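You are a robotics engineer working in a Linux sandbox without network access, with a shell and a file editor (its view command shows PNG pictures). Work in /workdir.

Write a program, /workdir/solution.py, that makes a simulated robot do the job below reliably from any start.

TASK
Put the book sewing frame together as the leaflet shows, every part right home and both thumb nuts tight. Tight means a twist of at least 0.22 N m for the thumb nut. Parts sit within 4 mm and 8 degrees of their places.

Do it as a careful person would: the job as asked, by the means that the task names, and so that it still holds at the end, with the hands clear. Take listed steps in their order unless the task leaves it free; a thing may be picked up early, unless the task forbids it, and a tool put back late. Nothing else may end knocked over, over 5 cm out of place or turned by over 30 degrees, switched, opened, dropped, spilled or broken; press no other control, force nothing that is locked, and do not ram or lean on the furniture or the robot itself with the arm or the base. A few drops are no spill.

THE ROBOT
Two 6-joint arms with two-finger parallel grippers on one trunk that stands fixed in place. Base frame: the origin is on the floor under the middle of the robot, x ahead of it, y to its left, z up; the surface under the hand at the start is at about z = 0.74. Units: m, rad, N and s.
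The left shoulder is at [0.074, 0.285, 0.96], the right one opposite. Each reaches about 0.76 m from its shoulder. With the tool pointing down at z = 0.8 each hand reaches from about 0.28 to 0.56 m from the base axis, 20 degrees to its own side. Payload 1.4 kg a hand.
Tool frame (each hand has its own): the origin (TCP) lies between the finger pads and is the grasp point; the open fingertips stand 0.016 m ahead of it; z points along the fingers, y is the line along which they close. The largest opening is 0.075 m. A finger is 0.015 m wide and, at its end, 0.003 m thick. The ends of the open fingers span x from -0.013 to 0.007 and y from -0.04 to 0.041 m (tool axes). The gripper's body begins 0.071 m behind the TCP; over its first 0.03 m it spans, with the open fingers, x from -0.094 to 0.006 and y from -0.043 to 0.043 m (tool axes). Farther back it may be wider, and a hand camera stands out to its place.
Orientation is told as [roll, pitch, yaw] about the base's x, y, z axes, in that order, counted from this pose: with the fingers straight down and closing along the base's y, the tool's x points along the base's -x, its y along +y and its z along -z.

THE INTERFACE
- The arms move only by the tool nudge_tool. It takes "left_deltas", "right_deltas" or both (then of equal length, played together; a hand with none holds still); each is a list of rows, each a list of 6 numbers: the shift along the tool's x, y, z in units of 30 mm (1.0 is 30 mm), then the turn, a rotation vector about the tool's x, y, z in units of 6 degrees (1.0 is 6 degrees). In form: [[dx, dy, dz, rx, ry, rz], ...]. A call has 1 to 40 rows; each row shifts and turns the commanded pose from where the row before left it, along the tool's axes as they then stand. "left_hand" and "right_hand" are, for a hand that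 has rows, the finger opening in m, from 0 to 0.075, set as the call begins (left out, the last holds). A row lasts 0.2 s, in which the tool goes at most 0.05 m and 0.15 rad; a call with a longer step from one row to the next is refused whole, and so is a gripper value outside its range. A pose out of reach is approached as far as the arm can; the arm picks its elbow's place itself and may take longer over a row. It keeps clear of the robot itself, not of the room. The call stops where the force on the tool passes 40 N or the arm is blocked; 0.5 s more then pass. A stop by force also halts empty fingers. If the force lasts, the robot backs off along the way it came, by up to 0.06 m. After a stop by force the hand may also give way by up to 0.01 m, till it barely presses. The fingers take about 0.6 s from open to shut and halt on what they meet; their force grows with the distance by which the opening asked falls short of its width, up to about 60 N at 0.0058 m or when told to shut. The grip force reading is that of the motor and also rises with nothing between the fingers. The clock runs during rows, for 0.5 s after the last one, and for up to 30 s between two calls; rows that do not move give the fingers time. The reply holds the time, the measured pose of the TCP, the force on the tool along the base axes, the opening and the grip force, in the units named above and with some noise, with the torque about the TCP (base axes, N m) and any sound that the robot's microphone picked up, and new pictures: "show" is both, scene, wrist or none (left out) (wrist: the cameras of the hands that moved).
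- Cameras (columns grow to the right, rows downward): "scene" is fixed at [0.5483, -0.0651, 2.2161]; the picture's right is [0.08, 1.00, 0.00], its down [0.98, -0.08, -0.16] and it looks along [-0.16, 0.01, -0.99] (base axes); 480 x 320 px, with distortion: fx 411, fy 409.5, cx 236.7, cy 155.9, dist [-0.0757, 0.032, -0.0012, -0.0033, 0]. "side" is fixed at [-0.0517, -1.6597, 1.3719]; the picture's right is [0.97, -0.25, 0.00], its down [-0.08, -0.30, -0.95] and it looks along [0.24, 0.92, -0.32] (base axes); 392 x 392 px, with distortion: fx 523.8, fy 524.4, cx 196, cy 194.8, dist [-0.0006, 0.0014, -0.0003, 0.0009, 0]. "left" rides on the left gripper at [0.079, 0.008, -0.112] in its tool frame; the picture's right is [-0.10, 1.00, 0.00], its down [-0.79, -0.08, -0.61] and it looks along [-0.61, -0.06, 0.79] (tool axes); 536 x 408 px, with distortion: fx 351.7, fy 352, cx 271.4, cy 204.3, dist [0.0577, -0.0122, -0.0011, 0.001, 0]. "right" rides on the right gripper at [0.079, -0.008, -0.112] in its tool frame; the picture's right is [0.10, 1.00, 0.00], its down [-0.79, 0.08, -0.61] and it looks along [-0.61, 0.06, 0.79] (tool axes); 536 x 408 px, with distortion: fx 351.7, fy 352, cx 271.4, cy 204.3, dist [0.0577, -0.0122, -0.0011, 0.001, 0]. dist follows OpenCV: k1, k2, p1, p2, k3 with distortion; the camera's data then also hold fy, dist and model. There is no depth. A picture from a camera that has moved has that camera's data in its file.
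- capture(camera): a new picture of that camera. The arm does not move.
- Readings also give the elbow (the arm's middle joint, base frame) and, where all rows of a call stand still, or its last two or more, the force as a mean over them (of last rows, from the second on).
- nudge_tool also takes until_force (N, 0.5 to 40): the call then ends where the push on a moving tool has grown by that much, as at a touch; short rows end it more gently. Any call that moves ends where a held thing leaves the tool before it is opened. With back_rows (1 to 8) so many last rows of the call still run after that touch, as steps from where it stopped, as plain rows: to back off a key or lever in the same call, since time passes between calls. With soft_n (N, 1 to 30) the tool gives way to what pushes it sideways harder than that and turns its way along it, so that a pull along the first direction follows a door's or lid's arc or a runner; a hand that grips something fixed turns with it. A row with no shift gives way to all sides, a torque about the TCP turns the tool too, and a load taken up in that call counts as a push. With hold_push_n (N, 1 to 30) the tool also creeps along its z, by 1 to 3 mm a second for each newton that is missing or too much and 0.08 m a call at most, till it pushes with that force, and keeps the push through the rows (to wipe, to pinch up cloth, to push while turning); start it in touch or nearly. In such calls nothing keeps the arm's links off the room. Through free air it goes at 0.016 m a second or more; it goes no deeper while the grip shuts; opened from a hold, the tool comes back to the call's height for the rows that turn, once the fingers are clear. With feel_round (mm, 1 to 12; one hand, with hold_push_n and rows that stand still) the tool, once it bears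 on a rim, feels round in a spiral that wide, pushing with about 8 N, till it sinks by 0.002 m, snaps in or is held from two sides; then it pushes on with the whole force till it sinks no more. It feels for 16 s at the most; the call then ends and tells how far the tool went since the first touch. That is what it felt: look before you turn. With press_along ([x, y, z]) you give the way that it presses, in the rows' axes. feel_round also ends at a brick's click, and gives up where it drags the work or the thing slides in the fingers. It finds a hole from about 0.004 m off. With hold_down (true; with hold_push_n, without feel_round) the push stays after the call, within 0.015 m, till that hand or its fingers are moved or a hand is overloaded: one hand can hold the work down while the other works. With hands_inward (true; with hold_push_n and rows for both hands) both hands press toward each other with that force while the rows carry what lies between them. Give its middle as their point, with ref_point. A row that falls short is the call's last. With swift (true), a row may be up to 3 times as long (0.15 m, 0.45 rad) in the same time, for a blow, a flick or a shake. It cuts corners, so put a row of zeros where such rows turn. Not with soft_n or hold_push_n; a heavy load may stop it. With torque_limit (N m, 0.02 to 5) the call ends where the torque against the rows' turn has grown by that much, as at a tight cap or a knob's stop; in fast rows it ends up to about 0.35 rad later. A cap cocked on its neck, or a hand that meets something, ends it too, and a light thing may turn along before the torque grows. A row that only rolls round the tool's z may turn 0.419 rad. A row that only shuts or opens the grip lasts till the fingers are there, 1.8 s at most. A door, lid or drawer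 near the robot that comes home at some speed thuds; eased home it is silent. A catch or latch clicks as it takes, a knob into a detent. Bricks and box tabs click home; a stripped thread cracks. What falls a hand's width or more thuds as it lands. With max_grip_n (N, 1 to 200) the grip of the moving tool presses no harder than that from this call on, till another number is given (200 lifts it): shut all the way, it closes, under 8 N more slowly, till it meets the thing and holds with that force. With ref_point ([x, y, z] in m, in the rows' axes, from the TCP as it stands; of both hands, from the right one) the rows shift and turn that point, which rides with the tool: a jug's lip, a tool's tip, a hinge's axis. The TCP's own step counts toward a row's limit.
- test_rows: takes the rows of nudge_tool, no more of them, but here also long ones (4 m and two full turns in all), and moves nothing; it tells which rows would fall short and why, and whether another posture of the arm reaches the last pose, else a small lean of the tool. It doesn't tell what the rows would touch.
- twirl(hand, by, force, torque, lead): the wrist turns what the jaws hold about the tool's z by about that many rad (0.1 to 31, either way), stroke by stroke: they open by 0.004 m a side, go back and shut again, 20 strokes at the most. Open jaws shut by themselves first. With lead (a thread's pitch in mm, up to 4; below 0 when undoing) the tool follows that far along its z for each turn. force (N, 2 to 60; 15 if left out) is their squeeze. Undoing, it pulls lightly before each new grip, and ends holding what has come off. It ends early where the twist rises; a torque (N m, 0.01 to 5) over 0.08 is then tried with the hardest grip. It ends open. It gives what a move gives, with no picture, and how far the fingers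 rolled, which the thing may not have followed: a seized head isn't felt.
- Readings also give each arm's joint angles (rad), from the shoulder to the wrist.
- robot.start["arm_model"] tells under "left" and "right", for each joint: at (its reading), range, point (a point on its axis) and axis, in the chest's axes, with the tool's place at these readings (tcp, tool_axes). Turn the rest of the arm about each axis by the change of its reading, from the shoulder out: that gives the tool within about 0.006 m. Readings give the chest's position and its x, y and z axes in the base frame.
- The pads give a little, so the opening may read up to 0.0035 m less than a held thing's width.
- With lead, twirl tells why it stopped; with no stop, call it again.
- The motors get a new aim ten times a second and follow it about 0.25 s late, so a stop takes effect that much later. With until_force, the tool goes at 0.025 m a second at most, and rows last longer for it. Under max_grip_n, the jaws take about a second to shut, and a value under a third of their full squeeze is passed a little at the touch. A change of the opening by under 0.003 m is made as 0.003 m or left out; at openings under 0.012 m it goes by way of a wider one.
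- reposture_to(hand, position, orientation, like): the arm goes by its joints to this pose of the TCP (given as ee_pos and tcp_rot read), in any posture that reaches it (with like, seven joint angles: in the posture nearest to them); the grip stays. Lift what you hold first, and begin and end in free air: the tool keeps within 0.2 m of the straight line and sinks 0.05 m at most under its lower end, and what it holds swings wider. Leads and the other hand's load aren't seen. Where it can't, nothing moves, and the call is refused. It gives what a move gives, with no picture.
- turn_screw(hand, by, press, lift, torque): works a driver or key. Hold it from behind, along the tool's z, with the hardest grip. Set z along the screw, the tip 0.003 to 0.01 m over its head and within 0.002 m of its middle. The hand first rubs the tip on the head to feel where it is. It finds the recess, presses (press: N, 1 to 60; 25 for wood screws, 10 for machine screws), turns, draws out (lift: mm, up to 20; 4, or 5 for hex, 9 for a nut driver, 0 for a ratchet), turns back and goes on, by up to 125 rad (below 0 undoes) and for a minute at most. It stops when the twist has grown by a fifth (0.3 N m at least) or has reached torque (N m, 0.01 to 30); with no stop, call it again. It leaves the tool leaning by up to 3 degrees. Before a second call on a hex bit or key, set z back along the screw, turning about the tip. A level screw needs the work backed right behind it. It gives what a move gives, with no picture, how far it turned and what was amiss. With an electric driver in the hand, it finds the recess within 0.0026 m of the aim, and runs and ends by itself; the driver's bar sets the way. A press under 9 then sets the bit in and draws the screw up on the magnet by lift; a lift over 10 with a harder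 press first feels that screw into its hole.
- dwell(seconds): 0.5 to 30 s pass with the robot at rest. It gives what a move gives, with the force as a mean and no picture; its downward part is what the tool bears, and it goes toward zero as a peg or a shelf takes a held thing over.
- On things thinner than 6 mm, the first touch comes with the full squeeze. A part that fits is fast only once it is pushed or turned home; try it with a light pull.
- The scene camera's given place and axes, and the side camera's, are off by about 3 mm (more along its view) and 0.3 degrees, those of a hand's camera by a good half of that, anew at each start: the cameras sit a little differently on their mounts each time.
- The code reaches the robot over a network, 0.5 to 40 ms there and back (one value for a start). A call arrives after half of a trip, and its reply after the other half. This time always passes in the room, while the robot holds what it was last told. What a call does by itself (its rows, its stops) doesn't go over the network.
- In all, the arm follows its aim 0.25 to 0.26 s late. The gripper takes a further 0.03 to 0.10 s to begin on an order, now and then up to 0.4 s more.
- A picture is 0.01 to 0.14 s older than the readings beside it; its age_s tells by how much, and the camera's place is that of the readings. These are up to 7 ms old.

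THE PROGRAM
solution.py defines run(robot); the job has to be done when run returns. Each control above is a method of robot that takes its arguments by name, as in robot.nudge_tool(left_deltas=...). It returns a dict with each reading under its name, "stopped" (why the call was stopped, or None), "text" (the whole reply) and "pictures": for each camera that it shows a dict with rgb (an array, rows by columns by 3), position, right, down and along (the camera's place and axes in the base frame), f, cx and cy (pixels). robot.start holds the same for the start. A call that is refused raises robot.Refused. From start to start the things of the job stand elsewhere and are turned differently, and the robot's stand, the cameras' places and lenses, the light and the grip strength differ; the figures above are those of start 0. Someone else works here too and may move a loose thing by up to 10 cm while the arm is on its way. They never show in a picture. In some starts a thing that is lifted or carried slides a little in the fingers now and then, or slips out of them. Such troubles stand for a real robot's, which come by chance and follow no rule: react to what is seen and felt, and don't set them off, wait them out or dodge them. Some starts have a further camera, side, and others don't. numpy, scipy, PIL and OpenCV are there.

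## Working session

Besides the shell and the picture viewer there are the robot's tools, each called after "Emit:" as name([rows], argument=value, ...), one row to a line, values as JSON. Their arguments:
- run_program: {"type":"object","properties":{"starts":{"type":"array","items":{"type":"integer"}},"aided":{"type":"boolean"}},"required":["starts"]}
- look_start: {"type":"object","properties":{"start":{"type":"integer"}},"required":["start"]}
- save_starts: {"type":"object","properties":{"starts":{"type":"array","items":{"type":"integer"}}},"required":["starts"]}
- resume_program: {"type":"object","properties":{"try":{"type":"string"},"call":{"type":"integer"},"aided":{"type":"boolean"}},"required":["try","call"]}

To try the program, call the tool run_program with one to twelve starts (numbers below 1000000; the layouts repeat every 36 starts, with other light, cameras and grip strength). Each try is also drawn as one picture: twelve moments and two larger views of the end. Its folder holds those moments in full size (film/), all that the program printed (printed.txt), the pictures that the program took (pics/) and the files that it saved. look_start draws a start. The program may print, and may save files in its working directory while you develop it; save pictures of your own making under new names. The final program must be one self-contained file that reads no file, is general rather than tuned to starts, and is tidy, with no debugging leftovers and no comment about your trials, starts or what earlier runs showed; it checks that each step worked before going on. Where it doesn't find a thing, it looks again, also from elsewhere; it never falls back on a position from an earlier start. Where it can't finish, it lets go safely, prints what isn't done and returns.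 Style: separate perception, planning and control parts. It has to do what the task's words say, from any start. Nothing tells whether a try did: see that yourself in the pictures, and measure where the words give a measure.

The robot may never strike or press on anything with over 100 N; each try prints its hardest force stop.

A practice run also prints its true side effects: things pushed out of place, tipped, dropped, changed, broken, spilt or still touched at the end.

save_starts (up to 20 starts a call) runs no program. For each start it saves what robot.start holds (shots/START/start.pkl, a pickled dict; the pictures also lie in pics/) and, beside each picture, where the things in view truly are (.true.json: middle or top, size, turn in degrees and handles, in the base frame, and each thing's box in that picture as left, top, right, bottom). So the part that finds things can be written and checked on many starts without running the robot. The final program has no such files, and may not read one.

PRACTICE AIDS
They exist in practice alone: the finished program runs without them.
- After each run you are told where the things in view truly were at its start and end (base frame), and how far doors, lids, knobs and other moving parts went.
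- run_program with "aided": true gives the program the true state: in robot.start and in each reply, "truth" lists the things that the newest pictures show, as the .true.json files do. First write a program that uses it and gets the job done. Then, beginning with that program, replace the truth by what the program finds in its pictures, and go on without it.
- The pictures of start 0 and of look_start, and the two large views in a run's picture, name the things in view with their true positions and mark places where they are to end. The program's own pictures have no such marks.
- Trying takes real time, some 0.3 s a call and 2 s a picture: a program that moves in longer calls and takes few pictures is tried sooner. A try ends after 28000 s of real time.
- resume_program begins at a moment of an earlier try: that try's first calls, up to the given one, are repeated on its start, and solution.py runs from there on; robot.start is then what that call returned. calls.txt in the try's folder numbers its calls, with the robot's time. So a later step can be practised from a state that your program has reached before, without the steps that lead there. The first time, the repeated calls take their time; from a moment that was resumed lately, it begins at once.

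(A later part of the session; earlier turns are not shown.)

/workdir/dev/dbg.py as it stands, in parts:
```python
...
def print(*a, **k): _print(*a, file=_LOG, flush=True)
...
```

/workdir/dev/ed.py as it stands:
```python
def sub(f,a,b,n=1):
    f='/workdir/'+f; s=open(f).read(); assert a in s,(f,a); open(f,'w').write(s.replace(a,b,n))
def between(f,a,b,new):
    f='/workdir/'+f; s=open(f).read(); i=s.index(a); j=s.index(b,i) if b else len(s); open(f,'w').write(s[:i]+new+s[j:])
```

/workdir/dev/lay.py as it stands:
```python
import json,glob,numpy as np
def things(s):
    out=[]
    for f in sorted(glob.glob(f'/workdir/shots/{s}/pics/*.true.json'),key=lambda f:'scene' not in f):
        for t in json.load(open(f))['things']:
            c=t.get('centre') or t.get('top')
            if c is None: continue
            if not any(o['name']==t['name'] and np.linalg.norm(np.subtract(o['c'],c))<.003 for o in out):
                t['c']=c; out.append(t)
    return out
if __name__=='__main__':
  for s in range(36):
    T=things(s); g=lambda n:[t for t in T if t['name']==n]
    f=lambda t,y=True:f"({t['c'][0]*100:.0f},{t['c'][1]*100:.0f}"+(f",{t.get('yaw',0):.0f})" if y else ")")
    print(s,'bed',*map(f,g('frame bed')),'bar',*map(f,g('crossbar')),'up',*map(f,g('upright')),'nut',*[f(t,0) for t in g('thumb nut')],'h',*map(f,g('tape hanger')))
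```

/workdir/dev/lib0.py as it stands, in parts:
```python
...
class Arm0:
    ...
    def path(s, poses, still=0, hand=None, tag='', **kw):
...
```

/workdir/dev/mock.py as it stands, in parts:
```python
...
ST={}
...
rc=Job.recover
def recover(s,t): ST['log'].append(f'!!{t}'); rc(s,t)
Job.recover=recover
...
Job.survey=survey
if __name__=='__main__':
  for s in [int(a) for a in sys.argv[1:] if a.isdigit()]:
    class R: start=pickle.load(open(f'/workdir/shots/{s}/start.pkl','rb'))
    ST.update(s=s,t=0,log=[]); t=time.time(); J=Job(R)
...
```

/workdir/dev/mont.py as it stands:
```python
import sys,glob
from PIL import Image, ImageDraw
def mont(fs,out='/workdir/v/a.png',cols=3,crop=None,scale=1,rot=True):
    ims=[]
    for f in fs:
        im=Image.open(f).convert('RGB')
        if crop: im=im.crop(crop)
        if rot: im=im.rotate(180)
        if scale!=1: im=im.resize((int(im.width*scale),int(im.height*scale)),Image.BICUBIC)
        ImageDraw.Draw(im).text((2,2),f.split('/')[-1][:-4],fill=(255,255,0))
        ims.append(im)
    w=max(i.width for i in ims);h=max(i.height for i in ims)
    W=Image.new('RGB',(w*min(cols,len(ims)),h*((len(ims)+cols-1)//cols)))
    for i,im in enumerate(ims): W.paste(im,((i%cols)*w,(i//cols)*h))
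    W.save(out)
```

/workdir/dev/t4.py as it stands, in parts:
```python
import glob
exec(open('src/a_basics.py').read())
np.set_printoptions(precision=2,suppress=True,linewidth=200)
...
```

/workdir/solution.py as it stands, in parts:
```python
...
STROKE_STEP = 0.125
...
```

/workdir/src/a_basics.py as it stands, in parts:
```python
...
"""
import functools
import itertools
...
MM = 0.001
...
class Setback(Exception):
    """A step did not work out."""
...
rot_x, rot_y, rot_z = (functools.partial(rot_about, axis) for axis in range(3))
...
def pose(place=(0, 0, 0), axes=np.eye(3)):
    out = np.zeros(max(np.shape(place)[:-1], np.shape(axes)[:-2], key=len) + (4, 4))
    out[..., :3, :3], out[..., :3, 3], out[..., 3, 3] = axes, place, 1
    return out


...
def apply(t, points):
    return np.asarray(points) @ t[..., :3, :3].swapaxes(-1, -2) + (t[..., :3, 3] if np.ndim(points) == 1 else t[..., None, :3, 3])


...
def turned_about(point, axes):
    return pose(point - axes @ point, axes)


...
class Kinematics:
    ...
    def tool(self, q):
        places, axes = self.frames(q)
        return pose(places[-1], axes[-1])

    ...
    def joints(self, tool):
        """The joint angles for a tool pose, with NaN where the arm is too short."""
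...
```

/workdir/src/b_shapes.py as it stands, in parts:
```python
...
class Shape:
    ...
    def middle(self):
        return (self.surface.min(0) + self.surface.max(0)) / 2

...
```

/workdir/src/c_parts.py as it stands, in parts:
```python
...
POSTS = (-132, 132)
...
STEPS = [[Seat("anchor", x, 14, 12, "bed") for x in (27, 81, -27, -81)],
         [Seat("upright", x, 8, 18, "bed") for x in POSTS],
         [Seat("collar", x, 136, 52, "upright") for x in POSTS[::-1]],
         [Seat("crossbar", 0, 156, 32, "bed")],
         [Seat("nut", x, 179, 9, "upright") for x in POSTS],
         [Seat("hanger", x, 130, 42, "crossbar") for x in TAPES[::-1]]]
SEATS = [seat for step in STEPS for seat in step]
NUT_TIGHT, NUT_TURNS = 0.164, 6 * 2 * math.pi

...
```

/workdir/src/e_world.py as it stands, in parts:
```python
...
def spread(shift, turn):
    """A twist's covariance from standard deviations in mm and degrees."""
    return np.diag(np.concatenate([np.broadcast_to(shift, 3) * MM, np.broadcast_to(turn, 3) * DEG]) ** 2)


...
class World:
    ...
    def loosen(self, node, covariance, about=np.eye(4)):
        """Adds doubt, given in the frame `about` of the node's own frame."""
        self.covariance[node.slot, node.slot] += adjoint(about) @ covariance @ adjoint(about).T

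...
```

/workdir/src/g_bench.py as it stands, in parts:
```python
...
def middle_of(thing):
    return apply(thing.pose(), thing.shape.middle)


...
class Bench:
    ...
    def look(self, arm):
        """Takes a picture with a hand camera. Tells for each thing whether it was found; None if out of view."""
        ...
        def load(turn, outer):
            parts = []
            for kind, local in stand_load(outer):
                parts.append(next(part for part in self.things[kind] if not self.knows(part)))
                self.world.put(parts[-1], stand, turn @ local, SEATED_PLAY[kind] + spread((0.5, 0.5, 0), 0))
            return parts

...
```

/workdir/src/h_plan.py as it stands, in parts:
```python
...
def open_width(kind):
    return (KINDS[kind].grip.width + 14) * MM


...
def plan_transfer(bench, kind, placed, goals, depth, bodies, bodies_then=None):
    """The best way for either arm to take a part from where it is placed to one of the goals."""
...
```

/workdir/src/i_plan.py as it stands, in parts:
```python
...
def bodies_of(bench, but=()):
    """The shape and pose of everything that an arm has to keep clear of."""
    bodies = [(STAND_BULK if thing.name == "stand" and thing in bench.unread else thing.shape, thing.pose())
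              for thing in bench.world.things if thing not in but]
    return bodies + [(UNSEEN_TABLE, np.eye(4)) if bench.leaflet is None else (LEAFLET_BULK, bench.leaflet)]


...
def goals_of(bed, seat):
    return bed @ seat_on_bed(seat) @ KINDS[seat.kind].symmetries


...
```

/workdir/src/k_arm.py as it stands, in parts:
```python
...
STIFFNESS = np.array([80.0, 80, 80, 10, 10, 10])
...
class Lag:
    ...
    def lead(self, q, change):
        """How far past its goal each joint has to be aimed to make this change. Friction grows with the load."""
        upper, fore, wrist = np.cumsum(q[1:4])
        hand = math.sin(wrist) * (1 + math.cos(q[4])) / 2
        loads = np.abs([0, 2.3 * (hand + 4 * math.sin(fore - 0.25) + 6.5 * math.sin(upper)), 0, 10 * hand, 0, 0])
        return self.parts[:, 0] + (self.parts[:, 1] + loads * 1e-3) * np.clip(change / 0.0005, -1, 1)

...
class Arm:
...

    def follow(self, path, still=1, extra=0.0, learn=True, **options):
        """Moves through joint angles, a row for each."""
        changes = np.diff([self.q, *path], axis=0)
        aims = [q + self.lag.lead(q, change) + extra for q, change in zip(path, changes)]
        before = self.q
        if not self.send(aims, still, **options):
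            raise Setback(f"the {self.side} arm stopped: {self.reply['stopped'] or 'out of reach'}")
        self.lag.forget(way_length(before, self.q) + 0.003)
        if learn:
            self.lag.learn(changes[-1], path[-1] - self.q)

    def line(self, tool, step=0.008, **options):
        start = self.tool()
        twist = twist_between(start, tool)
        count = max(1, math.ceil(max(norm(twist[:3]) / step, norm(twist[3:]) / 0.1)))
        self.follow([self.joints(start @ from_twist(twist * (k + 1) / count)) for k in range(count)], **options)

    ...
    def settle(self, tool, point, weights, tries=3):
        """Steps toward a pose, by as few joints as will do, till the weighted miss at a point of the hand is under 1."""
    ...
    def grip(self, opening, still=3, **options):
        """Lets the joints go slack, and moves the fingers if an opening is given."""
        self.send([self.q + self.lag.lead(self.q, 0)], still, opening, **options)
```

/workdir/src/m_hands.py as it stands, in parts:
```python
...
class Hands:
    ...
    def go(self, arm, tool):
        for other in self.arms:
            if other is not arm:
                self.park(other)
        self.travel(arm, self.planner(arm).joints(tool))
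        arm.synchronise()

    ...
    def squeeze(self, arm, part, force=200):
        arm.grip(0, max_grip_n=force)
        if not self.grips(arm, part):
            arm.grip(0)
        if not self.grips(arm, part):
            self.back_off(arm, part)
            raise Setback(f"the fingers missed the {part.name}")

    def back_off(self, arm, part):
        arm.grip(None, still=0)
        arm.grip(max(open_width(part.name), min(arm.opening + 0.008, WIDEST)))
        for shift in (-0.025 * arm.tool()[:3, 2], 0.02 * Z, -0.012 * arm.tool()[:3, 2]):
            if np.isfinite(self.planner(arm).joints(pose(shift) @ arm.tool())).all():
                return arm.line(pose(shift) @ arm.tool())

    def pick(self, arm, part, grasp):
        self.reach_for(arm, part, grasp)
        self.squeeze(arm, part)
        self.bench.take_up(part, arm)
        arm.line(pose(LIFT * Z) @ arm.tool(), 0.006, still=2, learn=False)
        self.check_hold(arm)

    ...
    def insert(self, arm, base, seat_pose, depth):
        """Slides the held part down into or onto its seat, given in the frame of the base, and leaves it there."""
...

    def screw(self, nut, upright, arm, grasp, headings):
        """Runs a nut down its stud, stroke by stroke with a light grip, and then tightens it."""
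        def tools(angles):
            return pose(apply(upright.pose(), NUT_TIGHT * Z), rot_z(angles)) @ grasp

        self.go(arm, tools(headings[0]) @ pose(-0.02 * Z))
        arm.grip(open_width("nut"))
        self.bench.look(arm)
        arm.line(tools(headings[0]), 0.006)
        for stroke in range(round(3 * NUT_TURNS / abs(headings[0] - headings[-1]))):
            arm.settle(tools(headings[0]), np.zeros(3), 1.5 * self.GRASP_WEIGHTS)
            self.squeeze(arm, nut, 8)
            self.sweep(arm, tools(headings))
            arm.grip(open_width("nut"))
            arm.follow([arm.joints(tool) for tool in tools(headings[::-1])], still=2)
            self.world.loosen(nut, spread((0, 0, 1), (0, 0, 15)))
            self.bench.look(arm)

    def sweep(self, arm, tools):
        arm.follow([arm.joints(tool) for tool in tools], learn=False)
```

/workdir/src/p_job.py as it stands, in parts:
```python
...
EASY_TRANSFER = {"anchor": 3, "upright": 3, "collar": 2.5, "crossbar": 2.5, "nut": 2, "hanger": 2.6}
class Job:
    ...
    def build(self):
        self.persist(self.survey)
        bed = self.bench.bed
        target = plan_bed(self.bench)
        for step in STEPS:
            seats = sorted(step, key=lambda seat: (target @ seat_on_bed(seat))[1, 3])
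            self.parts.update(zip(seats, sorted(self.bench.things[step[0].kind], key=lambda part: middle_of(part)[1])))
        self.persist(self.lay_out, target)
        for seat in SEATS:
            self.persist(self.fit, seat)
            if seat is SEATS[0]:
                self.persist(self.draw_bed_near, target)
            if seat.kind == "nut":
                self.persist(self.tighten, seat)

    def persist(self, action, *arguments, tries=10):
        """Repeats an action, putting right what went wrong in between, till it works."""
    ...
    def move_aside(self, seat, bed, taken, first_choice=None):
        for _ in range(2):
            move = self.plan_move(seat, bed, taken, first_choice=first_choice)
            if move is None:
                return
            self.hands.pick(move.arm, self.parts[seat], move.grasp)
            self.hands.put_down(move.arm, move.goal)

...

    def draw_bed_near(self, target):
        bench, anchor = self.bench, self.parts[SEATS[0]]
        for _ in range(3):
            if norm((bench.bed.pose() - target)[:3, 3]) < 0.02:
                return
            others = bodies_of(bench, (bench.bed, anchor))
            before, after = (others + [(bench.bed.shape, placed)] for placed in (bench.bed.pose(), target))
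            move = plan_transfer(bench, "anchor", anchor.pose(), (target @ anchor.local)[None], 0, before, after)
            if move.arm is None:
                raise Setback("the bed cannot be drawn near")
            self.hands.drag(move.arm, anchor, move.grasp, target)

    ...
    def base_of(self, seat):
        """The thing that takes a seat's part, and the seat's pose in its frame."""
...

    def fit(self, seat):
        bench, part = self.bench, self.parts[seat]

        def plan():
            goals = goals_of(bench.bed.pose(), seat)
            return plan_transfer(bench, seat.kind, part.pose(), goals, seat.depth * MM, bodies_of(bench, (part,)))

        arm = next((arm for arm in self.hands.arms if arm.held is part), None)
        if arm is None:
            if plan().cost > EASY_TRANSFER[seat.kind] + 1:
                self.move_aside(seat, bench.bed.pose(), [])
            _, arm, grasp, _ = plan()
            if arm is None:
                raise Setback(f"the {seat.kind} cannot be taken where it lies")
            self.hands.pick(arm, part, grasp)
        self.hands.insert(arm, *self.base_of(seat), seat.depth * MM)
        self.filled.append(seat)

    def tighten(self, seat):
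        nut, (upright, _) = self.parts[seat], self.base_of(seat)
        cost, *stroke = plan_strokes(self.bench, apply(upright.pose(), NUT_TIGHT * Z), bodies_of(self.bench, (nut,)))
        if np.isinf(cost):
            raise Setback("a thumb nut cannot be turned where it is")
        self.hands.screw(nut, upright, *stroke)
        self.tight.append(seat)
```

View /workdir/shots/6/pics/000_scene.png

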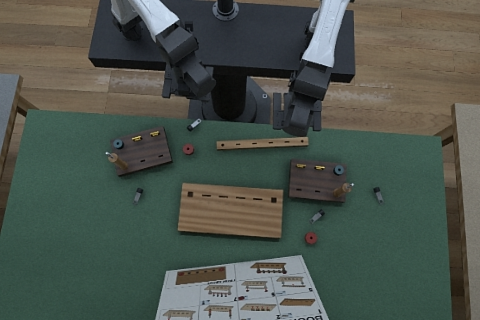

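```bash
cd /workdir; cat dev/e13r.py dev/e14r.py; ls runs/024*; grep -v '^    p' runs/023*/log.txt | tail -40; echo; grep -v '^    p' runs/024*/log.txt | tail -70
```

```text
def run(robot):
  S = load(robot, open('/workdir/runs/023_start22/state.pkl', 'rb'))
  try:
    A = S.arms['right']; nut = part = S.nut; up = S.st['right']['upright']; nut.shape = SHAPES['nut']
    def tell(tag, pic=True):
        t = []
        if pic: r = robot.capture(camera='right'); t = [t for t in r.get('truth', []) if t['name'] in ('thumb nut', 'crossbar') and t['centre'][2] > .8]
        print(tag, A.tool()[:3, 3] * 1e3, round(heading(A.tool()) / DEG), A.opening, A.reply['right_finger_force'], [(x['centre'], x['yaw'], x.get('tilt')) for x in t], round(A.q[5], 3), (A.aim - A.q) * 1e3, A.reply['right_torque'][2], A.reply['t'])
    c = apply(up.pose(), .175 * Z); c[2] = .937
    at = lambda a: pose(c, rot_z(a) @ FINGERS_DOWN)
    ok = [a for a in np.arange(3, -2.5, -.135) if abs(A.linkage.joints(at(a))[5]) < 1.95]
    def sweep(angles, **k):
        try: A.follow([A.joints(at(a)) for a in angles], **k)
        except Setback as e: print(e)
    A.grip(.05); now = heading(A.tool() @ pose(axes=FINGERS_DOWN))
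    sweep([a for a in ok[::-1] if a > now]); tell('back', False)
    A.grip(0, max_grip_n=8); tell('grip')
    for k in range(1, 22, 2):
        sweep(ok[k:k + 2], learn=False); tell('turned')
        if A.reply['right_torque'][2] > .14: break
    A.grip(0, max_grip_n=200); tell('grip')
    a = heading(A.tool() @ pose(axes=FINGERS_DOWN))
    for k in range(16):
        a -= .02 if k < 10 else .04; sweep([a], learn=False); tell('tight', k % 2)
    A.grip(0); tell('slack')
    print('=== done', A.reply['t'])
  except Exception: print(_tb.format_exc())
  _flush(); save(S)
def run(robot):
    W = World(); arms = {s: Arm(robot, W, s) for s in SIDES}; rng = np.random.default_rng(1)
    for s, A in arms.items(): A.command = pose([.3, .4 * SIDES[s], .98], rot_y(-.3) @ FINGERS_DOWN); A.aim = A.kinematics.joints(A.command); A.synchronise()
    for s, A in arms.items():
        sg = SIDES[s]; up = lambda q0: np.array([q0, .1, 1.5, 1.0, 0, 0])
        A.travel([up(A.q[0]), up(1.25 * sg)])
        for i in range(22):
            while True:
                r, z, tilt, yaw = rng.uniform(.25, .65), rng.uniform(.83, .97), rng.uniform(-.5, .8), rng.uniform(-1.5, 1.5)
                T = pose(A.kinematics.base * [1, 1, 0], rot_z(1.25 * sg)) @ pose([r, 0, z], rot_z(yaw) @ rot_y(-tilt) @ FINGERS_DOWN); q = A.kinematics.joints(T)
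                if q is not None and (q > LOWEST_JOINTS + .1).all() and (q < HIGHEST_JOINTS - .03).all(): break
            try:
                A.travel([q])
                for k in range(3): A.follow([A.q + rng.choice([-1, 1], 6) * rng.uniform(.008, .02, 6)])
            except Setback as e: print(e); A.synchronise()
        A.travel([up(A.q[0]), up(-.3 * sg)])
        for k in range(2):
            for P, d in (([.3, .1 * sg, .84], [-.15, 0, 0]), ([.15, .1 * sg, .95], [0, 0, -.08])):
                T = pose(P, rot_z(-1.5 * sg) @ FINGERS_DOWN)
                print(robot.test_rows(**{s + '_deltas': [(twist_between(a, b) / ROW_UNITS).tolist() for a, b in ((A.command, T), (T, pose(d) @ T))]})['text'])
            A.synchronise()
        A.travel([up(.6 * sg)])
calls.txt
film
film.png
lag.txt
log.txt
pics
printed.txt
solution.py
state.pkl
back [ 424.7 -112.3  941.1] -40 0.0504 0.2 [] -1.866 [ -7.1 -26.5  11.7  -9.2  -9.8 -24.2] -0.04 251.0
grip [ 424.7 -111.8  940.5] -39 0.0356 6.5 [([0.42, 0.019, 0.904], -88.0, 0), ([0.426, -0.111, 0.928], -42.0, 1)] -1.872 [-1.1 -4.9 -5.   2.8 -1.   5.7] 0.02 252.3
turned [ 424.4 -114.   939.7] 97 0.0355 6.7 [([0.419, 0.019, 0.904], -88.0, 0), ([0.424, -0.111, 0.927], 95.0, 1)] 1.816 [  2.8 -25.5  17.8 -13.    0.9  25.1] 0.07 259.3
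back [ 422.1 -111.6  938.1] -39 0.0494 0.1 [] -1.873 [ -8.2 -24.6   9.3  -9.4   2.3 -23.5] -0.05 267.7
grip [ 421.4 -110.5  937.5] -39 0.0346 5.7 [([0.419, 0.019, 0.904], -88.0, 0), ([0.425, -0.112, 0.927], 94.0, 0)] -1.877 [-3.6 -3.  -5.8  2.5 -1.1  2.9] 0.03 269.1
turned [ 425.2 -114.4  937.1] 97 0.0346 6.0 [([0.419, 0.021, 0.904], -88.0, 0), ([0.424, -0.11, 0.927], -129.0, 1)] 1.82 [  4.3 -29.6  16.1 -10.9   2.4  23.7] 0.06 276.0
back [ 423.3 -111.4  937.9] -38 0.0505 0.0 [] -1.891 [ -7.  -24.5  11.9 -10.3   2.1  -9.6] -0.05 284.6
grip [ 423.1 -110.9  936.9] -38 0.0356 6.9 [([0.419, 0.02, 0.904], -88.0, 0), ([0.425, -0.111, 0.927], -129.0, 1)] -1.889 [-1.4 -3.4 -5.4  4.6  1.2 -2.2] -0.01 286.0
turned [ 424.9 -113.8  936.4] 97 0.0353 10.4 [([0.419, 0.021, 0.904], -88.0, 0), ([0.424, -0.11, 0.926], 7.0, 1)] 1.814 [  2.5 -29.4  15.2  -6.7   2.3  25.7] 0.09 292.9
back [ 422.7 -111.1  936.6] -39 0.0504 0.2 [] -1.87 [-10.2 -30.   18.4 -12.7  -2.  -25.5] -0.02 301.6
grip [ 422.3 -110.   936.1] -39 0.0343 10.4 [([0.419, 0.019, 0.904], -88.0, 0), ([0.425, -0.112, 0.926], 6.0, 1)] -1.873 [-3.1 -5.  -1.3  2.8  0.4  1.7] -0.01 302.9
turned [ 423.7 -114.2  936. ] 97 0.0343 10.7 [([0.418, 0.021, 0.904], -88.0, 0), ([0.423, -0.11, 0.925], 142.0, 1)] 1.82 [  1.8 -21.9   0.2   5.4  -4.6  24.5] 0.05 309.8
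back [ 422.5 -111.6  937.7] -39 0.0503 0.0 [] -1.873 [-10.4 -28.6  17.9 -11.9  -6.9 -28.7] -0.01 318.3
grip [ 422.3 -110.6  937.1] -39 0.0353 14.7 [([0.419, 0.019, 0.904], -88.0, 0), ([0.425, -0.112, 0.925], 142.0, 1)] -1.877 [-3.2 -4.5 -1.2  3.4 -0.5  3.5] 0.02 319.6
turned [ 424.2 -113.7  936.7] 96 0.0352 14.1 [([0.418, 0.021, 0.904], -88.0, 0), ([0.424, -0.11, 0.924], -84.0, 1)] 1.83 [  1.  -28.2  15.4  -7.3  -3.9  17.8] 0.08 326.5
back [ 421.9 -111.8  937.3] -39 0.0502 0.1 [] -1.877 [-11.9 -28.6  18.1 -14.8  -6.3 -28.7] -0.03 335.0
grip [ 421.3 -110.5  937. ] -38 0.0342 15.2 [([0.419, 0.019, 0.904], -88.0, 0), ([0.425, -0.112, 0.924], -84.0, 0)] -1.883 [-4.7 -4.3  0.   0.4 -0.8  4. ] 0.04 336.4
turned [ 424.7 -114.6  936.9] 97 0.0343 12.2 [([0.419, 0.021, 0.904], -88.0, 0), ([0.424, -0.11, 0.924], 51.0, 1)] 1.825 [  4.2 -24.2  11.   -4.7  -3.8  24.4] 0.07 343.3
back [ 422.6 -112.8  938.2] -39 0.0503 0.1 [] -1.885 [ -8.8 -27.1  20.2 -19.   -4.3 -23.1] -0.06 351.8
grip [ 422.1 -111.6  937.5] -38 0.0352 14.6 [([0.419, 0.019, 0.904], -88.0, 0), ([0.425, -0.112, 0.923], 51.0, 0)] -1.891 [-4.4 -4.1 -1.   0.6 -2.   4.4] 0.06 353.1
turned [ 424.4 -113.1  937.2] 96 0.0352 13.8 [([0.418, 0.021, 0.904], -88.0, 0), ([0.424, -0.11, 0.923], -175.0, 1)] 1.83 [  0.3 -25.   16.7 -10.4  -3.8  18. ] 0.04 360.0
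back [ 422.6 -111.6  936.7] -39 0.0502 0.0 [] -1.878 [-11.5 -34.4  27.9 -23.2  -3.5 -28.1] -0.04 368.5
grip [ 422.  -110.9  936.2] -38 0.0344 12.2 [([0.419, 0.019, 0.904], -88.0, 0), ([0.425, -0.112, 0.923], -175.0, 0)] -1.885 [-3.3 -7.1  4.9 -4.9 -0.4  5.5] 0.01 369.8
turned [ 423.9 -113.8  936. ] 96 0.0343 11.5 [([0.418, 0.021, 0.904], -88.0, 0), ([0.424, -0.11, 0.922], -41.0, 1)] 1.838 [  0.5 -24.9   9.3  -5.1  -6.9  11.6] 0.07 376.9
back [ 422.5 -112.6  938. ] -38 0.0503 0.1 [] -1.886 [-10.9 -28.9  24.  -22.3  -9.1 -21.4] -0.05 385.5
grip [ 420.2 -112.   937. ] -38 0.0353 14.8 [([0.418, 0.019, 0.904], -88.0, 0), ([0.423, -0.114, 0.922], -41.0, 1)] -1.885 [-6.7 -1.4 -4.5 -2.6 -2.3 -2.6] 0.06 386.8
turned [ 424.  -115.4  936.8] 97 0.0352 13.8 [([0.418, 0.02, 0.904], -88.0, 0), ([0.424, -0.112, 0.921], 94.0, 0)] 1.826 [  3.9 -23.8  15.4 -12.3  -8.7  21.7] 0.05 393.8
=== done 393.8

back [ 423.  -112.8  937.3] -39 0.0502 0.1 [] -1.875 [-11.5 -27.8  22.2 -19.2  -8.  -30.1] 0.0 402.2
grip [ 422.5 -112.   937.3] -39 0.0346 15.6 [([0.419, 0.019, 0.904], -88.0, 0), ([0.425, -0.112, 0.921], 93.0, 0)] -1.879 [-3.7 -6.4  7.2 -7.9 -0.7  3.1] -0.02 403.5
turned [ 422.8 -112.5  936.7] -54 0.0346 7.0 [([0.419, 0.019, 0.904], -88.0, 0), ([0.424, -0.113, 0.921], 80.0, 0)] -1.604 [ -1.7  18.4 -11.2   9.2   4.6  23.9] 0.09 404.9
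turned [ 423.1 -112.4  936.9] -70 0.0346 7.2 [([0.419, 0.019, 0.904], -88.0, 0), ([0.424, -0.113, 0.921], 64.0, 0)] -1.333 [-15.2  18.5 -10.8  10.9   8.6  19.6] 0.06 406.2
turned [ 424.2 -111.9  937. ] -86 0.0346 7.2 [([0.42, 0.019, 0.904], -88.0, 0), ([0.424, -0.113, 0.921], 51.0, 0)] -1.075 [-11.2   8.6   5.5   0.7   9.2  21.1] 0.13 407.4
turned [ 424.8 -110.2  936.8] -100 0.0352 11.1 [([0.42, 0.019, 0.904], -89.0, 0), ([0.424, -0.113, 0.921], 47.0, 0)] -0.83 [-14.3  15.8  -5.9  16.   10.1  29.7] 0.18 408.6
grip [ 425.2 -108.7  937.1] -100 0.0346 52.4 [([0.419, 0.019, 0.904], -88.0, 0), ([0.424, -0.113, 0.921], 47.0, 0)] -0.826 [-5.5 -5.1  8.3 -2.3 -0.7 -5.5] 0.04 409.9
tight [ 423.8 -110.6  937.9] -101 0.0344 52.7 [] -0.818 [-17.1 -22.6  19.3  24.1  21.4  29.5] 0.24 410.8
tight [ 424.7 -109.9  936.9] -102 0.0344 52.7 [([0.42, 0.019, 0.904], -89.0, 0), ([0.424, -0.113, 0.921], 46.0, 0)] -0.796 [-15.3  15.8  -5.6  16.1  19.2  26.2] 0.27 411.7
tight [ 424.2 -110.   937.6] -103 0.0344 52.7 [] -0.784 [-16.9 -28.1  27.   18.8  16.4  32.7] 0.29 412.7
tight [ 425.  -109.8  936.7] -104 0.0344 52.9 [([0.421, 0.019, 0.904], -89.0, 0), ([0.424, -0.113, 0.921], 44.0, 0)] -0.765 [-16.   10.6   1.8  10.   16.6  31.6] 0.33 413.6
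tight [ 425.5 -109.4  937.6] -105 0.0344 52.6 [] -0.75 [-17.3 -30.   30.1 -12.5  14.5  35.2] 0.33 414.5
tight [ 424.1 -109.9  936.6] -106 0.0344 53.2 [([0.42, 0.019, 0.904], -89.0, 1), ([0.423, -0.113, 0.921], 42.0, 1)] -0.738 [-18.8  20.2  24.1  19.3  14.   41.8] 0.37 415.4
tight [ 425.  -109.9  936.8] -107 0.0344 52.3 [] -0.718 [-17.2  13.8  -3.1  13.1  14.6  40.3] 0.43 416.4
tight [ 424.6 -110.1  937.6] -108 0.0344 52.4 [([0.421, 0.019, 0.904], -89.0, 0), ([0.423, -0.113, 0.921], 40.0, 0)] -0.705 [-18.1 -32.7  33.4  13.   14.2  45.4] 0.41 417.3
tight [ 424.4 -110.3  937.7] -109 0.0344 52.6 [] -0.689 [-18.5 -28.7  27.4  17.2  13.   48. ] 0.46 418.2
tight [ 424.8 -110.5  936.8] -110 0.0344 52.9 [([0.421, 0.019, 0.905], -90.0, 1), ([0.423, -0.113, 0.921], 38.0, 1)] -0.672 [-17.6  17.2  -8.9  15.5  14.   49.9] 0.45 419.1
tight [ 428.1 -105.4  938.6] -115 0.0115 0.0 [] -0.592 [-17.9  13.    9.3  28.   21.4   5.9] -0.05 420.3
  !! 420.6 ['stopped in row 1 (right hand): the held thing left the tool; the commanded pose is now the measured one']
the right arm stopped: stopped in row 1 (right hand): the held thing left the tool; the commanded pose is now the measured one
tight [ 427.7 -104.4  938.8] -115 0.0 41.2 [([0.411, 0.009, 0.913], -87.0, 4), ([0.419, -0.123, 0.921], 40.0, 4)] -0.583 [0. 0. 0. 0. 0. 0.] 0.07 420.6
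tight [ 427.2 -104.7  934.6] -119 0.0 40.7 [] -0.527 [-18.4  23.9  14.8  54.9  30.   14. ] 0.04 421.5
tight [ 428.8 -104.5  935.9] -122 0.0 40.7 [([0.411, 0.009, 0.913], -87.0, 4), ([0.419, -0.123, 0.921], 40.0, 4)] -0.486 [-16.8  14.1  -2.4  41.3  28.    9.7] -0.01 422.4
tight [ 428.  -105.   936.6] -124 0.0 40.7 [] -0.449 [-16.6 -28.8  28.6  44.1  28.2   9.8] 0.01 423.4
tight [ 428.4 -105.4  936.1] -126 0.0 40.3 [([0.411, 0.009, 0.913], -87.0, 4), ([0.419, -0.123, 0.921], 40.0, 4)] -0.413 [-15.2  21.2 -13.2  48.2  29.    9.2] 0.04 424.3
slack [ 431.1 -102.8  936. ] -126 0.0 40.6 [([0.412, 0.011, 0.912], -86.0, 4), ([0.42, -0.122, 0.921], 40.0, 4)] -0.411 [-2.7 -0.4  1.1 14.2  2.8 -3.2] -0.01 425.6
=== done 425.6
```

```bash
cd /workdir/dev; cat > /tmp/p1.py <<'EOF'
from ed import *
between('src/m_hands.py','    def screw(self',None,'''    def screw(self, nut, upright, arm, grasp, headings):
        """Runs a nut down its stud, stroke by stroke with a grip so light that it slips at the end, and tightens it."""
        def tools(angles, rise=0.004):
            return pose(apply(upright.pose(), (NUT_TIGHT + rise) * Z), rot_z(angles)) @ grasp

        def height():
            self.world.loosen(nut, spread((0, 0, 1), (0, 0, 15)))
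            self.bench.look(arm)
            return apply(nut.local, nut.shape.middle)[2] - nut.shape.middle[2] - NUT_TIGHT

        self.go(arm, tools(headings[0]) @ pose(-0.02 * Z))
        arm.grip(open_width("nut"))
        height()
        arm.line(tools(headings[0]), 0.006)
        turned, easy, felt = 0, 0.15, 0
        while turned < 2 * NUT_TURNS:
            if height() < 0.001 or felt > easy:
                if self.nip_up(arm, nut, tools(headings[0], 0.0015)):
                    return self.back_off(arm, nut)
                easy += 0.015 * (felt > easy)
            arm.settle(tools(headings[0]), np.zeros(3), self.GRASP_WEIGHTS)
            self.squeeze(arm, nut, 8)
            for k in range(1, len(headings), 3):
                arm.follow([arm.joints(tool) for tool in tools(headings[k:k + 3])], learn=False)
                felt = arm.twist()
                if felt > easy:
                    break
            turned += STROKE_STEP * (k + 2)
            arm.grip(open_width("nut"))
            arm.follow([arm.joints(tool) for tool in tools(headings[k + 1::-1])], still=2)
        raise Setback("a thumb nut does not come down")

    def nip_up(self, arm, nut, tool):
        """Turns a nut by small steps in a hard grip, if it has come down. Tells whether it is tight."""
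        def turn(start, steps):
            arm.follow([arm.joints(turned_about(middle_of(nut), rot_z(-0.02 * steps)) @ start)], still=2, learn=False)
            return arm.twist()

        arm.settle(tool, np.zeros(3), self.GRASP_WEIGHTS)
        idle = np.mean([turn(tool, steps) for steps in range(2, 7)][1:])
        self.squeeze(arm, nut)
        start, twists = arm.tool(), [0]
        while len(twists) < 10 + 80 * min(max(twists) - 0.1, 0.25) * (max(twists) > 0.1):
            twists.append(turn(start, len(twists)) - idle)
            if np.mean(twists[-2:]) > NUT_TORQUE:
                return True
        arm.grip(open_width("nut"))
        return False


''')
sub('src/c_parts.py','NUT_TIGHT, NUT_TURNS = 0.164, 6 * 2 * math.pi','''
# A tight nut's height on its upright, the angle from the start of the thread to there, and the torque to tighten it
# with: the 0.22 N m of the task and a margin for how roughly the arm feels it.
NUT_TIGHT, NUT_TURNS, NUT_TORQUE = 0.164, 6 * 2 * math.pi, 0.30''')
sub('src/k_arm.py','''    def follow(self, path''','''    def twist(self):
        """The clockwise torque of the hand: the mean of what the robot reckons and what the roll's lag tells."""
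        by_lag = STIFFNESS[5] * (self.aim - self.q - self.lag.lead(self.q, 1))[5] / -self.tool()[2, 2]
        return (by_lag + self.reply[self.side + "_torque"][2]) / 2

    def follow(self, path''')
sub('src/p_job.py','''        for seat in SEATS:
            self.persist(self.fit, seat)
            if seat is SEATS[0]:
                self.persist(self.draw_bed_near, target)
''','''        first = min(STEPS[0], key=lambda seat: self.plan_fit(seat).cost + abs(seat.x) / 40)
        for seat in sorted(SEATS, key=lambda seat: seat != first):
            self.persist(self.fit, seat)
            if seat == first:
                self.persist(self.draw_bed_near, self.parts[first], target)
''')
sub('src/p_job.py','''        bed = self.bench.bed
        target = plan_bed''','''        target = plan_bed''')
sub('src/p_job.py','''    def draw_bed_near(self, target):
        bench, anchor = self.bench, self.parts[SEATS[0]]
''','''    def draw_bed_near(self, anchor, target):
        bench = self.bench
''')
between('src/p_job.py','    def fit(self, seat)','    def tighten','''    def plan_fit(self, seat):
        bench, part = self.bench, self.parts[seat]
        goals = goals_of(bench.bed.pose(), seat)
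        return plan_transfer(bench, seat.kind, part.pose(), goals, seat.depth * MM, bodies_of(bench, (part,)))

    def fit(self, seat):
        part = self.parts[seat]
        arm = next((arm for arm in self.hands.arms if arm.held is part), None)
        if arm is None:
            if self.plan_fit(seat).cost > EASY_TRANSFER[seat.kind] + 1:
                self.move_aside(seat, self.bench.bed.pose(), [])
            _, arm, grasp, _ = self.plan_fit(seat)
            if arm is None:
                raise Setback(f"the {seat.kind} cannot be taken where it lies")
            self.hands.pick(arm, part, grasp)
        self.hands.insert(arm, *self.base_of(seat), seat.depth * MM)
        self.filled.append(seat)

''')
open('/workdir/src/p_job.py','a').write('''    def withdraw(self):
        """Lays down whatever a hand still holds, and takes both hands clear of the work."""
        for arm in self.hands.arms:
            for action in [self.lay_down] * 2 + [self.hands.park] * 3:
                with contextlib.suppress(Setback):
                    if arm.held or action == self.hands.park:
                        action(arm)

    def undone(self):
        loose = [f"a {seat.kind} is not fitted" for seat in SEATS if seat not in self.filled]
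        return loose + ["a thumb nut is not tight"] * (len(POSTS) - len(self.tight))


def run(robot):
    job = Job(robot)
    try:
        job.build()
    except Setback as setback:
        print(f"Not finished, because {setback}:", "; ".join(dict.fromkeys(job.undone())))
    finally:
        job.withdraw()
''')
sub('src/p_job.py','''        self.tight.append(seat)


    def withdraw''','''        self.tight.append(seat)

    def withdraw''')
sub('src/a_basics.py','import functools','import contextlib\nimport functools')
EOF
PYTHONPATH=. python /tmp/p1.py; cd ..; (OMP_NUM_THREADS=1 python dev/mock.py $(seq 0 2 35) > /tmp/m0.txt 2>&1 &  OMP_NUM_THREADS=1 timeout 560 python dev/mock.py $(seq 1 2 35) > /tmp/m1.txt 2>&1; wait) ; cat /tmp/m0.txt /tmp/m1.txt | sort -n | cut -c1-330
```

```text
Still running in the background as job /tmp/bash_jobs.1000/bb7f3ffa2d01 (pid 4306).
```

```bash
sleep 30; cat /tmp/m0.txt /tmp/m1.txt | sort -n | cut -c1-330
```

```text
0 OK 9s sim 446 bed [0. 0.] 0.00 slot [ 0.4 -0.1] anR0.1 anR0.4 anL0.4 anL0.4 upL0.4 upR0.1 ~ ~ coR0.2 ~ coL0.4 crR0.4 nuL0.4 [l 0.2 179] nuR0.2 ~ [r 0.0 222] haR-0.3 haR-0.4 haL-0.3 haL-0.4
1 FAIL 35s sim 436 bed [-0.12 -0.04] -0.00 slot [0.39 0.1 ] haL0.2> crL0.2> anL0.4 anR0.5 anR0.4 anL0.4 upL0.6 upR0.6 coR0.4 coL0.2 crL0.4 nuL0.6 [l 0.0 222] nuR0.7 [r 0.2 172] haR0.0 haR0.0 ~ !!the hanger cannot be taken where it lies !!the hanger cannot be taken where it lies !!the hanger cannot be taken where it lies !!the ha
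2 FAIL 16s sim 393 bed [-0.06  0.  ] 0.00 slot [ 0.39 -0.01] haR0.6> haL0.7> crR0.2> anR0.4 anR0.4 anL0.2 anL0.4 upL0.4 upR0.5 ~ coR0.2 coL0.2 crL0.6 nuL0.2 [l 0.0 222] nuR0.2 [r 0.0 222] !!the hanger cannot be taken where it lies !!the hanger cannot be taken where it lies !!the hanger cannot be taken where it lies !!the hanger 
3 OK 9s sim 486 bed [0. 0.] 0.00 slot [0.44 0.16] haR0.2> haL0.3 ~> ~ anL0.1 anL0.7 anR0.7 anL0.4 upL0.5 upR0.6 coR0.6 coL0.2 crL0.4 nuL-0.2 [l 0.0 222] nuL0.7 [l 0.5 143] haR-0.4 haR-0.2 haL-0.6 ~ ~ haL-0.5
4 OK 7s sim 480 bed [0. 0.] 0.00 slot [0.5  0.02] haR-0.2> haL0.7> anL0.5 anR0.6 anR0.5 anL0.4 upL0.5 upR0.6 coR0.6 coL0.6 crL0.7 nuL0.5 [l 0.5 136] nuR0.6 [r 0.5 115] haR0.0 haR0.0 haL0.0 haL-0.5
5 FAIL 102s sim 253 bed [-0.09  0.  ] -0.00 slot [0.39 0.03] haL0.7> anL0.5 anR0.2 anR0.4 anL0.4 upL0.5 upR0.5 coR0.4 coL0.2 !!the crossbar cannot be taken where it lies !!the crossbar cannot be taken where it lies !!the crossbar cannot be taken where it lies !!the crossbar cannot be taken where it lies !!the crossbar cannot be 
6 OK 18s sim 578 bed [-0.21  0.  ] 0.00 slot [0.36 0.07] nuR0.1> haR0.2> haL0.5> crL0.2> anL0.6 anR0.4 anR0.4 anL0.4 upL0.5 upR0.4 coR0.2 coL0.2 crL0.2 nuL0.6 [l 0.0 229] nuR0.2 [r 0.0 222] haR0.3 haR-0.5 haL0.6> haL-0.4 haL-0.5
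7 FAIL 33s sim 224 bed [-0.12  0.  ] 0.00 slot [ 0.38 -0.01] haR0.2> haL0.2> haL-0.2> crR-0.5> ~ anL0.6 anL0.4 anR0.1 anR0.4 upR0.1 ~ !!there is no free way for the right arm upR0.1 ~ !!there is no free way for the right arm upR0.1 ~ !!there is no free way for the right arm upR0.1 ~ !!there is no free way for the right arm upR0.
8 FAIL 24s sim 454 bed [-0.15  0.04] 0.25 slot [0.47 0.19] haR0.5> nuL0.1> haL0.7> crL0.6> anL0.7 anL0.4 anL0.7 anR0.7 upR0.7 upL0.7 coL0.4 coR0.7 crL0.6 nuL0.6 [l 0.5 115] nuL0.2 [l 0.0 222] haL-0.5 !!the hanger cannot be taken where it lies !!the hanger cannot be taken where it lies !!the hanger cannot be taken where it lies !
9 FAIL 34s sim 77 bed [0. 0.] -0.00 slot [0.4  0.07] haL0.0> haL0.2> anL0.1 !!the anchor cannot be taken where it lies !!the anchor cannot be taken where it lies !!the anchor cannot be taken where it lies !!the anchor cannot be taken where it lies !!the anchor cannot be taken where it lies !!the anchor cannot be taken where it l
10 OK 10s sim 568 bed [-0.15  0.  ] 0.00 slot [ 0.37 -0.  ] haR0.2> haR0.4> haL0.0> crR0.4> anL0.6 anR0.4 anR0.4 anL0.4 upL0.5 upR0.7 coR0.4 coL0.2 crR0.6 nuL0.2 [l 0.0 229] nuR0.2 [r 0.0 229] haR-0.5 haR-0.5 haL-0.5 haL-0.4
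11 OK 18s sim 584 bed [-0.15  0.  ] -0.00 slot [0.37 0.09] haR0.2> nuR0.4> haL0.2> haL0.2> crL0.2> anL0.5 anR0.4 anR0.4 anL0.5 upL0.7 upR0.5 coR0.2 coL0.6 crL0.2 nuL0.2 [l 0.0 222] nuR0.2 [r 0.0 222] haR-0.2> haR-0.5 haR-0.5 haL-0.3 haL-0.5 ~
12 FAIL 31s sim 246 bed [-0.09  0.  ] -0.25 slot [0.37 0.02] haR0.7> haR0.7> haL0.4> haL0.4> anL0.4 anR0.2 anR0.2 anL0.4 upL0.4 upR0.1 ~ ~ !!there is no free way for the right arm upR0.1 ~ !!there is no free way for the right arm upR0.1 ~ !!there is no free way for the right arm upR0.1 ~ !!there is no free way for the right arm 
13 FAIL 21s sim 79 bed [0. 0.] -0.00 slot [0.45 0.17] haL0.5> anL0.2 anL0.4 !!the anchor cannot be taken where it lies !!the anchor cannot be taken where it lies !!the anchor cannot be taken where it lies !!the anchor cannot be taken where it lies !!the anchor cannot be taken where it lies !!the anchor cannot be taken where it l
14 FAIL 12s sim 348 bed [-0.06  0.  ] -0.25 slot [0.41 0.04] crL0.2> anL0.5 anR0.4 anR0.4 anL0.4 upL0.6 upR0.5 coR0.5 coL0.4 crL0.5 nuL0.6 [l 0.0 222] nuR0.4 [r 0.2 172] !!the hanger cannot be taken where it lies !!the hanger cannot be taken where it lies !!the hanger cannot be taken where it lies !!the hanger cannot be taken wh
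15 FAIL 24s sim 399 bed [-0.18 -0.08] -0.25 slot [0.37 0.  ] nuR0.1> haL0.4> crL0.4> ~ anL0.6 anR0.2 anR0.4 anL0.4 upL0.6 upR0.5 coR0.2 coL0.2 crL0.4 nuL0.7 [l 0.0 229] nuR0.2 [r 0.0 229] !!the hanger cannot be taken where it lies !!the hanger cannot be taken where it lies !!the hanger cannot be taken where it lies !!the hanger 
16 OK 8s sim 467 bed [0. 0.] 0.00 slot [ 0.43 -0.01] haL0.1> anR0.4 anR0.4 anL0.4 anL0.4 upL0.2 ~ upR0.4 ~ coR0.4 coL0.4 crR0.6 nuR0.7 [l 0.2 179] nuL0.7 [r 0.2 186] haR-0.3 haR0.5 haL0.0 haL-0.1
17 FAIL 16s sim 415 bed [-0.09 -0.04] 0.00 slot [0.47 0.04] haR0.3> haL0.2> crL0.2> anL0.6 anL0.4 anR0.6 anR0.5 upR0.6 upL0.6 coL0.4 coR0.6 crL0.7 nuR0.6 [r 0.5 122] nuL0.4 [l 0.2 172] !!the hanger cannot be taken where it lies !!the hanger cannot be taken where it lies !!the hanger cannot be taken where it lies !!the hanger can
18 FAIL 405s sim 338 bed [-0.12  0.  ] -0.25 slot [ 0.4  -0.03] haR0.2> haL0.7> crR0.4> anR0.5 anR0.4 anL0.4 anL0.4 upL0.4 upR0.4 coR0.2 coL0.4 crR0.5 !!the nut cannot be taken where it lies !!the nut cannot be taken where it lies !!the nut cannot be taken where it lies !!the nut cannot be taken where it lies !!the nut cannot be
19 OK 10s sim 490 bed [-0.09  0.04] -0.00 slot [0.4  0.07] crL0.2> anL0.4 anR0.2 anR0.2 anL0.4 upL0.2 ~ upR0.2 ~ ~ coR0.2 ~ coL0.2 crL0.4 nuL0.5 ~ [l 0.0 222] nuL0.7 [r 0.2 201] haR0.0 haR0.3 haL0.0 ~ haL-0.5
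21 OK 8s sim 482 bed [-0.09 -0.04] 0.00 slot [0.4  0.03] crL0.2> anL0.5 anR0.4 anR0.4 anL0.4 upL0.7 upR0.4 coR0.2 coL0.5 crR0.6 ~ nuL0.4 [l 0.2 208] nuR0.2 [r 0.0 222] haR-0.3 haR0.3 haL-0.5 haL-0.1
23 OK 13s sim 514 bed [0. 0.] 0.00 slot [0.42 0.09] haR0.6 ~> ~ haL0.2> haL0.2> anL0.1 anL0.7 anR0.4 anL0.2 upL0.2 ~ upR0.4 ~ coR0.4 coL0.4 crL0.5 nuL0.4 [l 0.2 193] nuL0.6 [r 0.2 158] haR0.0 haL-0.5 ~ ~ haL-0.5 haL-0.5
25 FAIL 33s sim 195 bed [-0.09  0.  ] 0.00 slot [ 0.38 -0.04] haR0.4> crR0.2> anL0.5 anL0.2 anR0.1 anR0.2 upR0.1 ~ !!there is no free way for the right arm upR0.1 ~ !!there is no free way for the right arm upR0.1 ~ !!there is no free way for the right arm upR0.1 ~ !!there is no free way for the right arm upR0.1 ~ !!there is no f
```

```bash
cd /workdir; ls /tmp/bash_jobs.1000/bb7f3ffa2d01; kill -- -$(cat /tmp/bash_jobs.1000/bb7f3ffa2d01/pid) 2>/dev/null; cat /tmp/m0.txt /tmp/m1.txt | sort -n | tail -8 | cut -c1-200
```

```text
pid
stderr
stdout
waiter
22 OK 12s sim 486 bed [0. 0.] -0.00 slot [0.42 0.02] haR0.1> haR-0.2> anL0.2 anR0.4 anR0.2 anL0.4 upL0.2 upR0.2 ~ ~ coR0.4 ~ coL0.4 crL0.6 nuL-0.5 [l 0.0 222] nuR-0.5 [r 0.2 179] haR-0.5 haR0.0 haL0.0
23 OK 13s sim 514 bed [0. 0.] 0.00 slot [0.42 0.09] haR0.6 ~> ~ haL0.2> haL0.2> anL0.1 anL0.7 anR0.4 anL0.2 upL0.2 ~ upR0.4 ~ coR0.4 coL0.4 crL0.5 nuL0.4 [l 0.2 193] nuL0.6 [r 0.2 158] haR0.0 haL-0.5 
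24 OK 6s sim 464 bed [-0.09 -0.04] 0.25 slot [0.42 0.07] anL0.5 anR0.6 anR0.4 anL0.4 upL0.5 upR0.7 coR0.4 coL0.4 crR0.6 ~ nuL0.6 [l 0.2 179] nuR0.4 [r 0.2 186] haR-0.3 haR-0.5 haL-0.5 haL-0.3
25 FAIL 33s sim 195 bed [-0.09  0.  ] 0.00 slot [ 0.38 -0.04] haR0.4> crR0.2> anL0.5 anL0.2 anR0.1 anR0.2 upR0.1 ~ !!there is no free way for the right arm upR0.1 ~ !!there is no free way for the righ
26 FAIL 36s sim 236 bed [-0.06  0.  ] 0.00 slot [ 0.39 -0.08] haL-0.3> haL-0.2> haL0.1> crR0.2> anR0.2 anR0.4 anL0.5 anL0.4 upL0.4 upR0.1 ~ ~ !!there is no free way for the right arm upR0.1 ~ !!there 
28 FAIL 51s sim 416 bed [-0.18  0.  ] 0.25 slot [0.38 0.03] nuL0.2> crR0.2> anL0.7 anR0.2 anR0.4 anL0.4 upL0.6 upR0.5 coR0.2 coL0.2 crR0.5 nuL0.2 [l 0.0 222] nuL0.6 [r 0.0 222] !!the hanger cannot be 
30 FAIL 36s sim 373 bed [0. 0.] -0.00 slot [0.43 0.05] anL0.1 anR0.5 anR0.4 anL0.2 upL0.2 ~ upR0.4 ~ coR0.4 coL0.4 crR0.7 ~ nuL0.4 [l 0.2 193] nuR0.4 [r 0.2 172] haR0.5 !!the hanger cannot be taken wh
32 OK 11s sim 523 bed [-0.12  0.  ] -0.00 slot [0.38 0.01] haL0.2> crR0.2> anR0.6 anR0.4 anL0.1 anL0.4 upL0.2 ~ upR0.4 ~ coR0.2 ~ coL0.2 crR0.6 nuL0.2 ~ [l 0.0 229] nuR0.2 [r 0.0 222] haR-0.5 haR0.6> 
```

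```bash
cd /workdir; python - <<'EOF'
import sys; sys.path.insert(0,'dev')
from ed import *
sub('dev/mock.py',"def recover(s,t): ST['log'].append(f'!!{t}'); rc(s,t)","""class Stop(Exception): pass
def recover(s,t):
    ST['log'].append(f'!!{t}'); ST['n']=ST.get('n',0)+1
    if ST['n']>int(os.environ.get('NR',0)): raise Stop
    rc(s,t)
ft=Job.fit
def fit(s,seat): ST['seat']=seat; ft(s,seat)
Job.fit=fit
def draw(J,f,mark=None):
    b=J.bench; im=np.full((400,720,3),255,np.uint8); P=lambda p:np.round(np.stack([360-500*p[...,1],450-500*p[...,0]],-1)*8).astype(np.int32)
    cv2.fillPoly(im,[P(b.outline)],(200,235,200),16,3)
    cv2.fillPoly(im,[P(apply(b.leaflet,np.array([[0,-.21,0],[0,.21,0],[.18,.21,0],[.18,-.21,0]])))],(180,180,180),16,3)
    cv2.fillPoly(im,[P(np.array([[.163,.43],[.163,-.43],[0,-.43],[0,.43]]))],(90,90,90),16,3)
    col=dict(bed=(140,190,230),stand=(60,80,120),crossbar=(60,140,200),upright=(0,120,255),collar=(160,140,0),nut=(0,0,255),anchor=(0,255,255),hanger=(0,0,0))
    for t in sorted(b.world.things,key=lambda t:middle_of(t)[2]):
        cv2.fillConvexPoly(im,cv2.convexHull(P(apply(t.pose(),t.shape.surface))),col[t.name],16,3)
        if t is mark: cv2.circle(im,tuple(map(int,P(middle_of(t)))),200,(255,0,255),1,16,3)
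    cv2.putText(im,str(ST['s']),(4,24),0,.8,(0,0,0),2); cv2.imwrite(f,im)
def job(s):
    class R: start=pickle.load(open(f'/workdir/shots/{s}/start.pkl','rb'))
    ST.update(s=s,t=0,log=[],n=0,seat=None); t=time.time(); J=Job(R)
    try: J.build(); r='OK'
    except (Setback,Stop) as e: r='FAIL'
    draw(J,f'/workdir/v/m{s}.png',J.parts.get(ST['seat']))
    print(s,r,f"{time.time()-t:.0f}s",*ST['log'][:45],flush=True)
    return J""")
between('dev/mock.py',"if __name__",None,"""if __name__=='__main__':
  for s in [int(a) for a in sys.argv[1:] if a.isdigit()]: job(s)
""")
EOF
cat > dev/mall.sh <<'EOF'
#!/bin/bash
cd /workdir; L=${@:-$(seq 0 35)}
echo $L | tr ' ' '\n' | OMP_NUM_THREADS=1 xargs -P2 -n1 timeout 200 python dev/mock.py > /tmp/m.txt 2>&1; sort -n /tmp/m.txt > /tmp/ms.txt
EOF
chmod +x dev/mall.sh; dev/mall.sh 1 2 5 7 9 13; rev /tmp/ms.txt | cut -c1-100 | rev; python -c "
import sys; sys.path.insert(0,'dev')
from mont import mont
mont([f'v/m{s}.png' for s in (1,2,5,7,9,13)],cols=2,rot=False)"
```

```text
bash: rev: command not found
bash: rev: command not found
```

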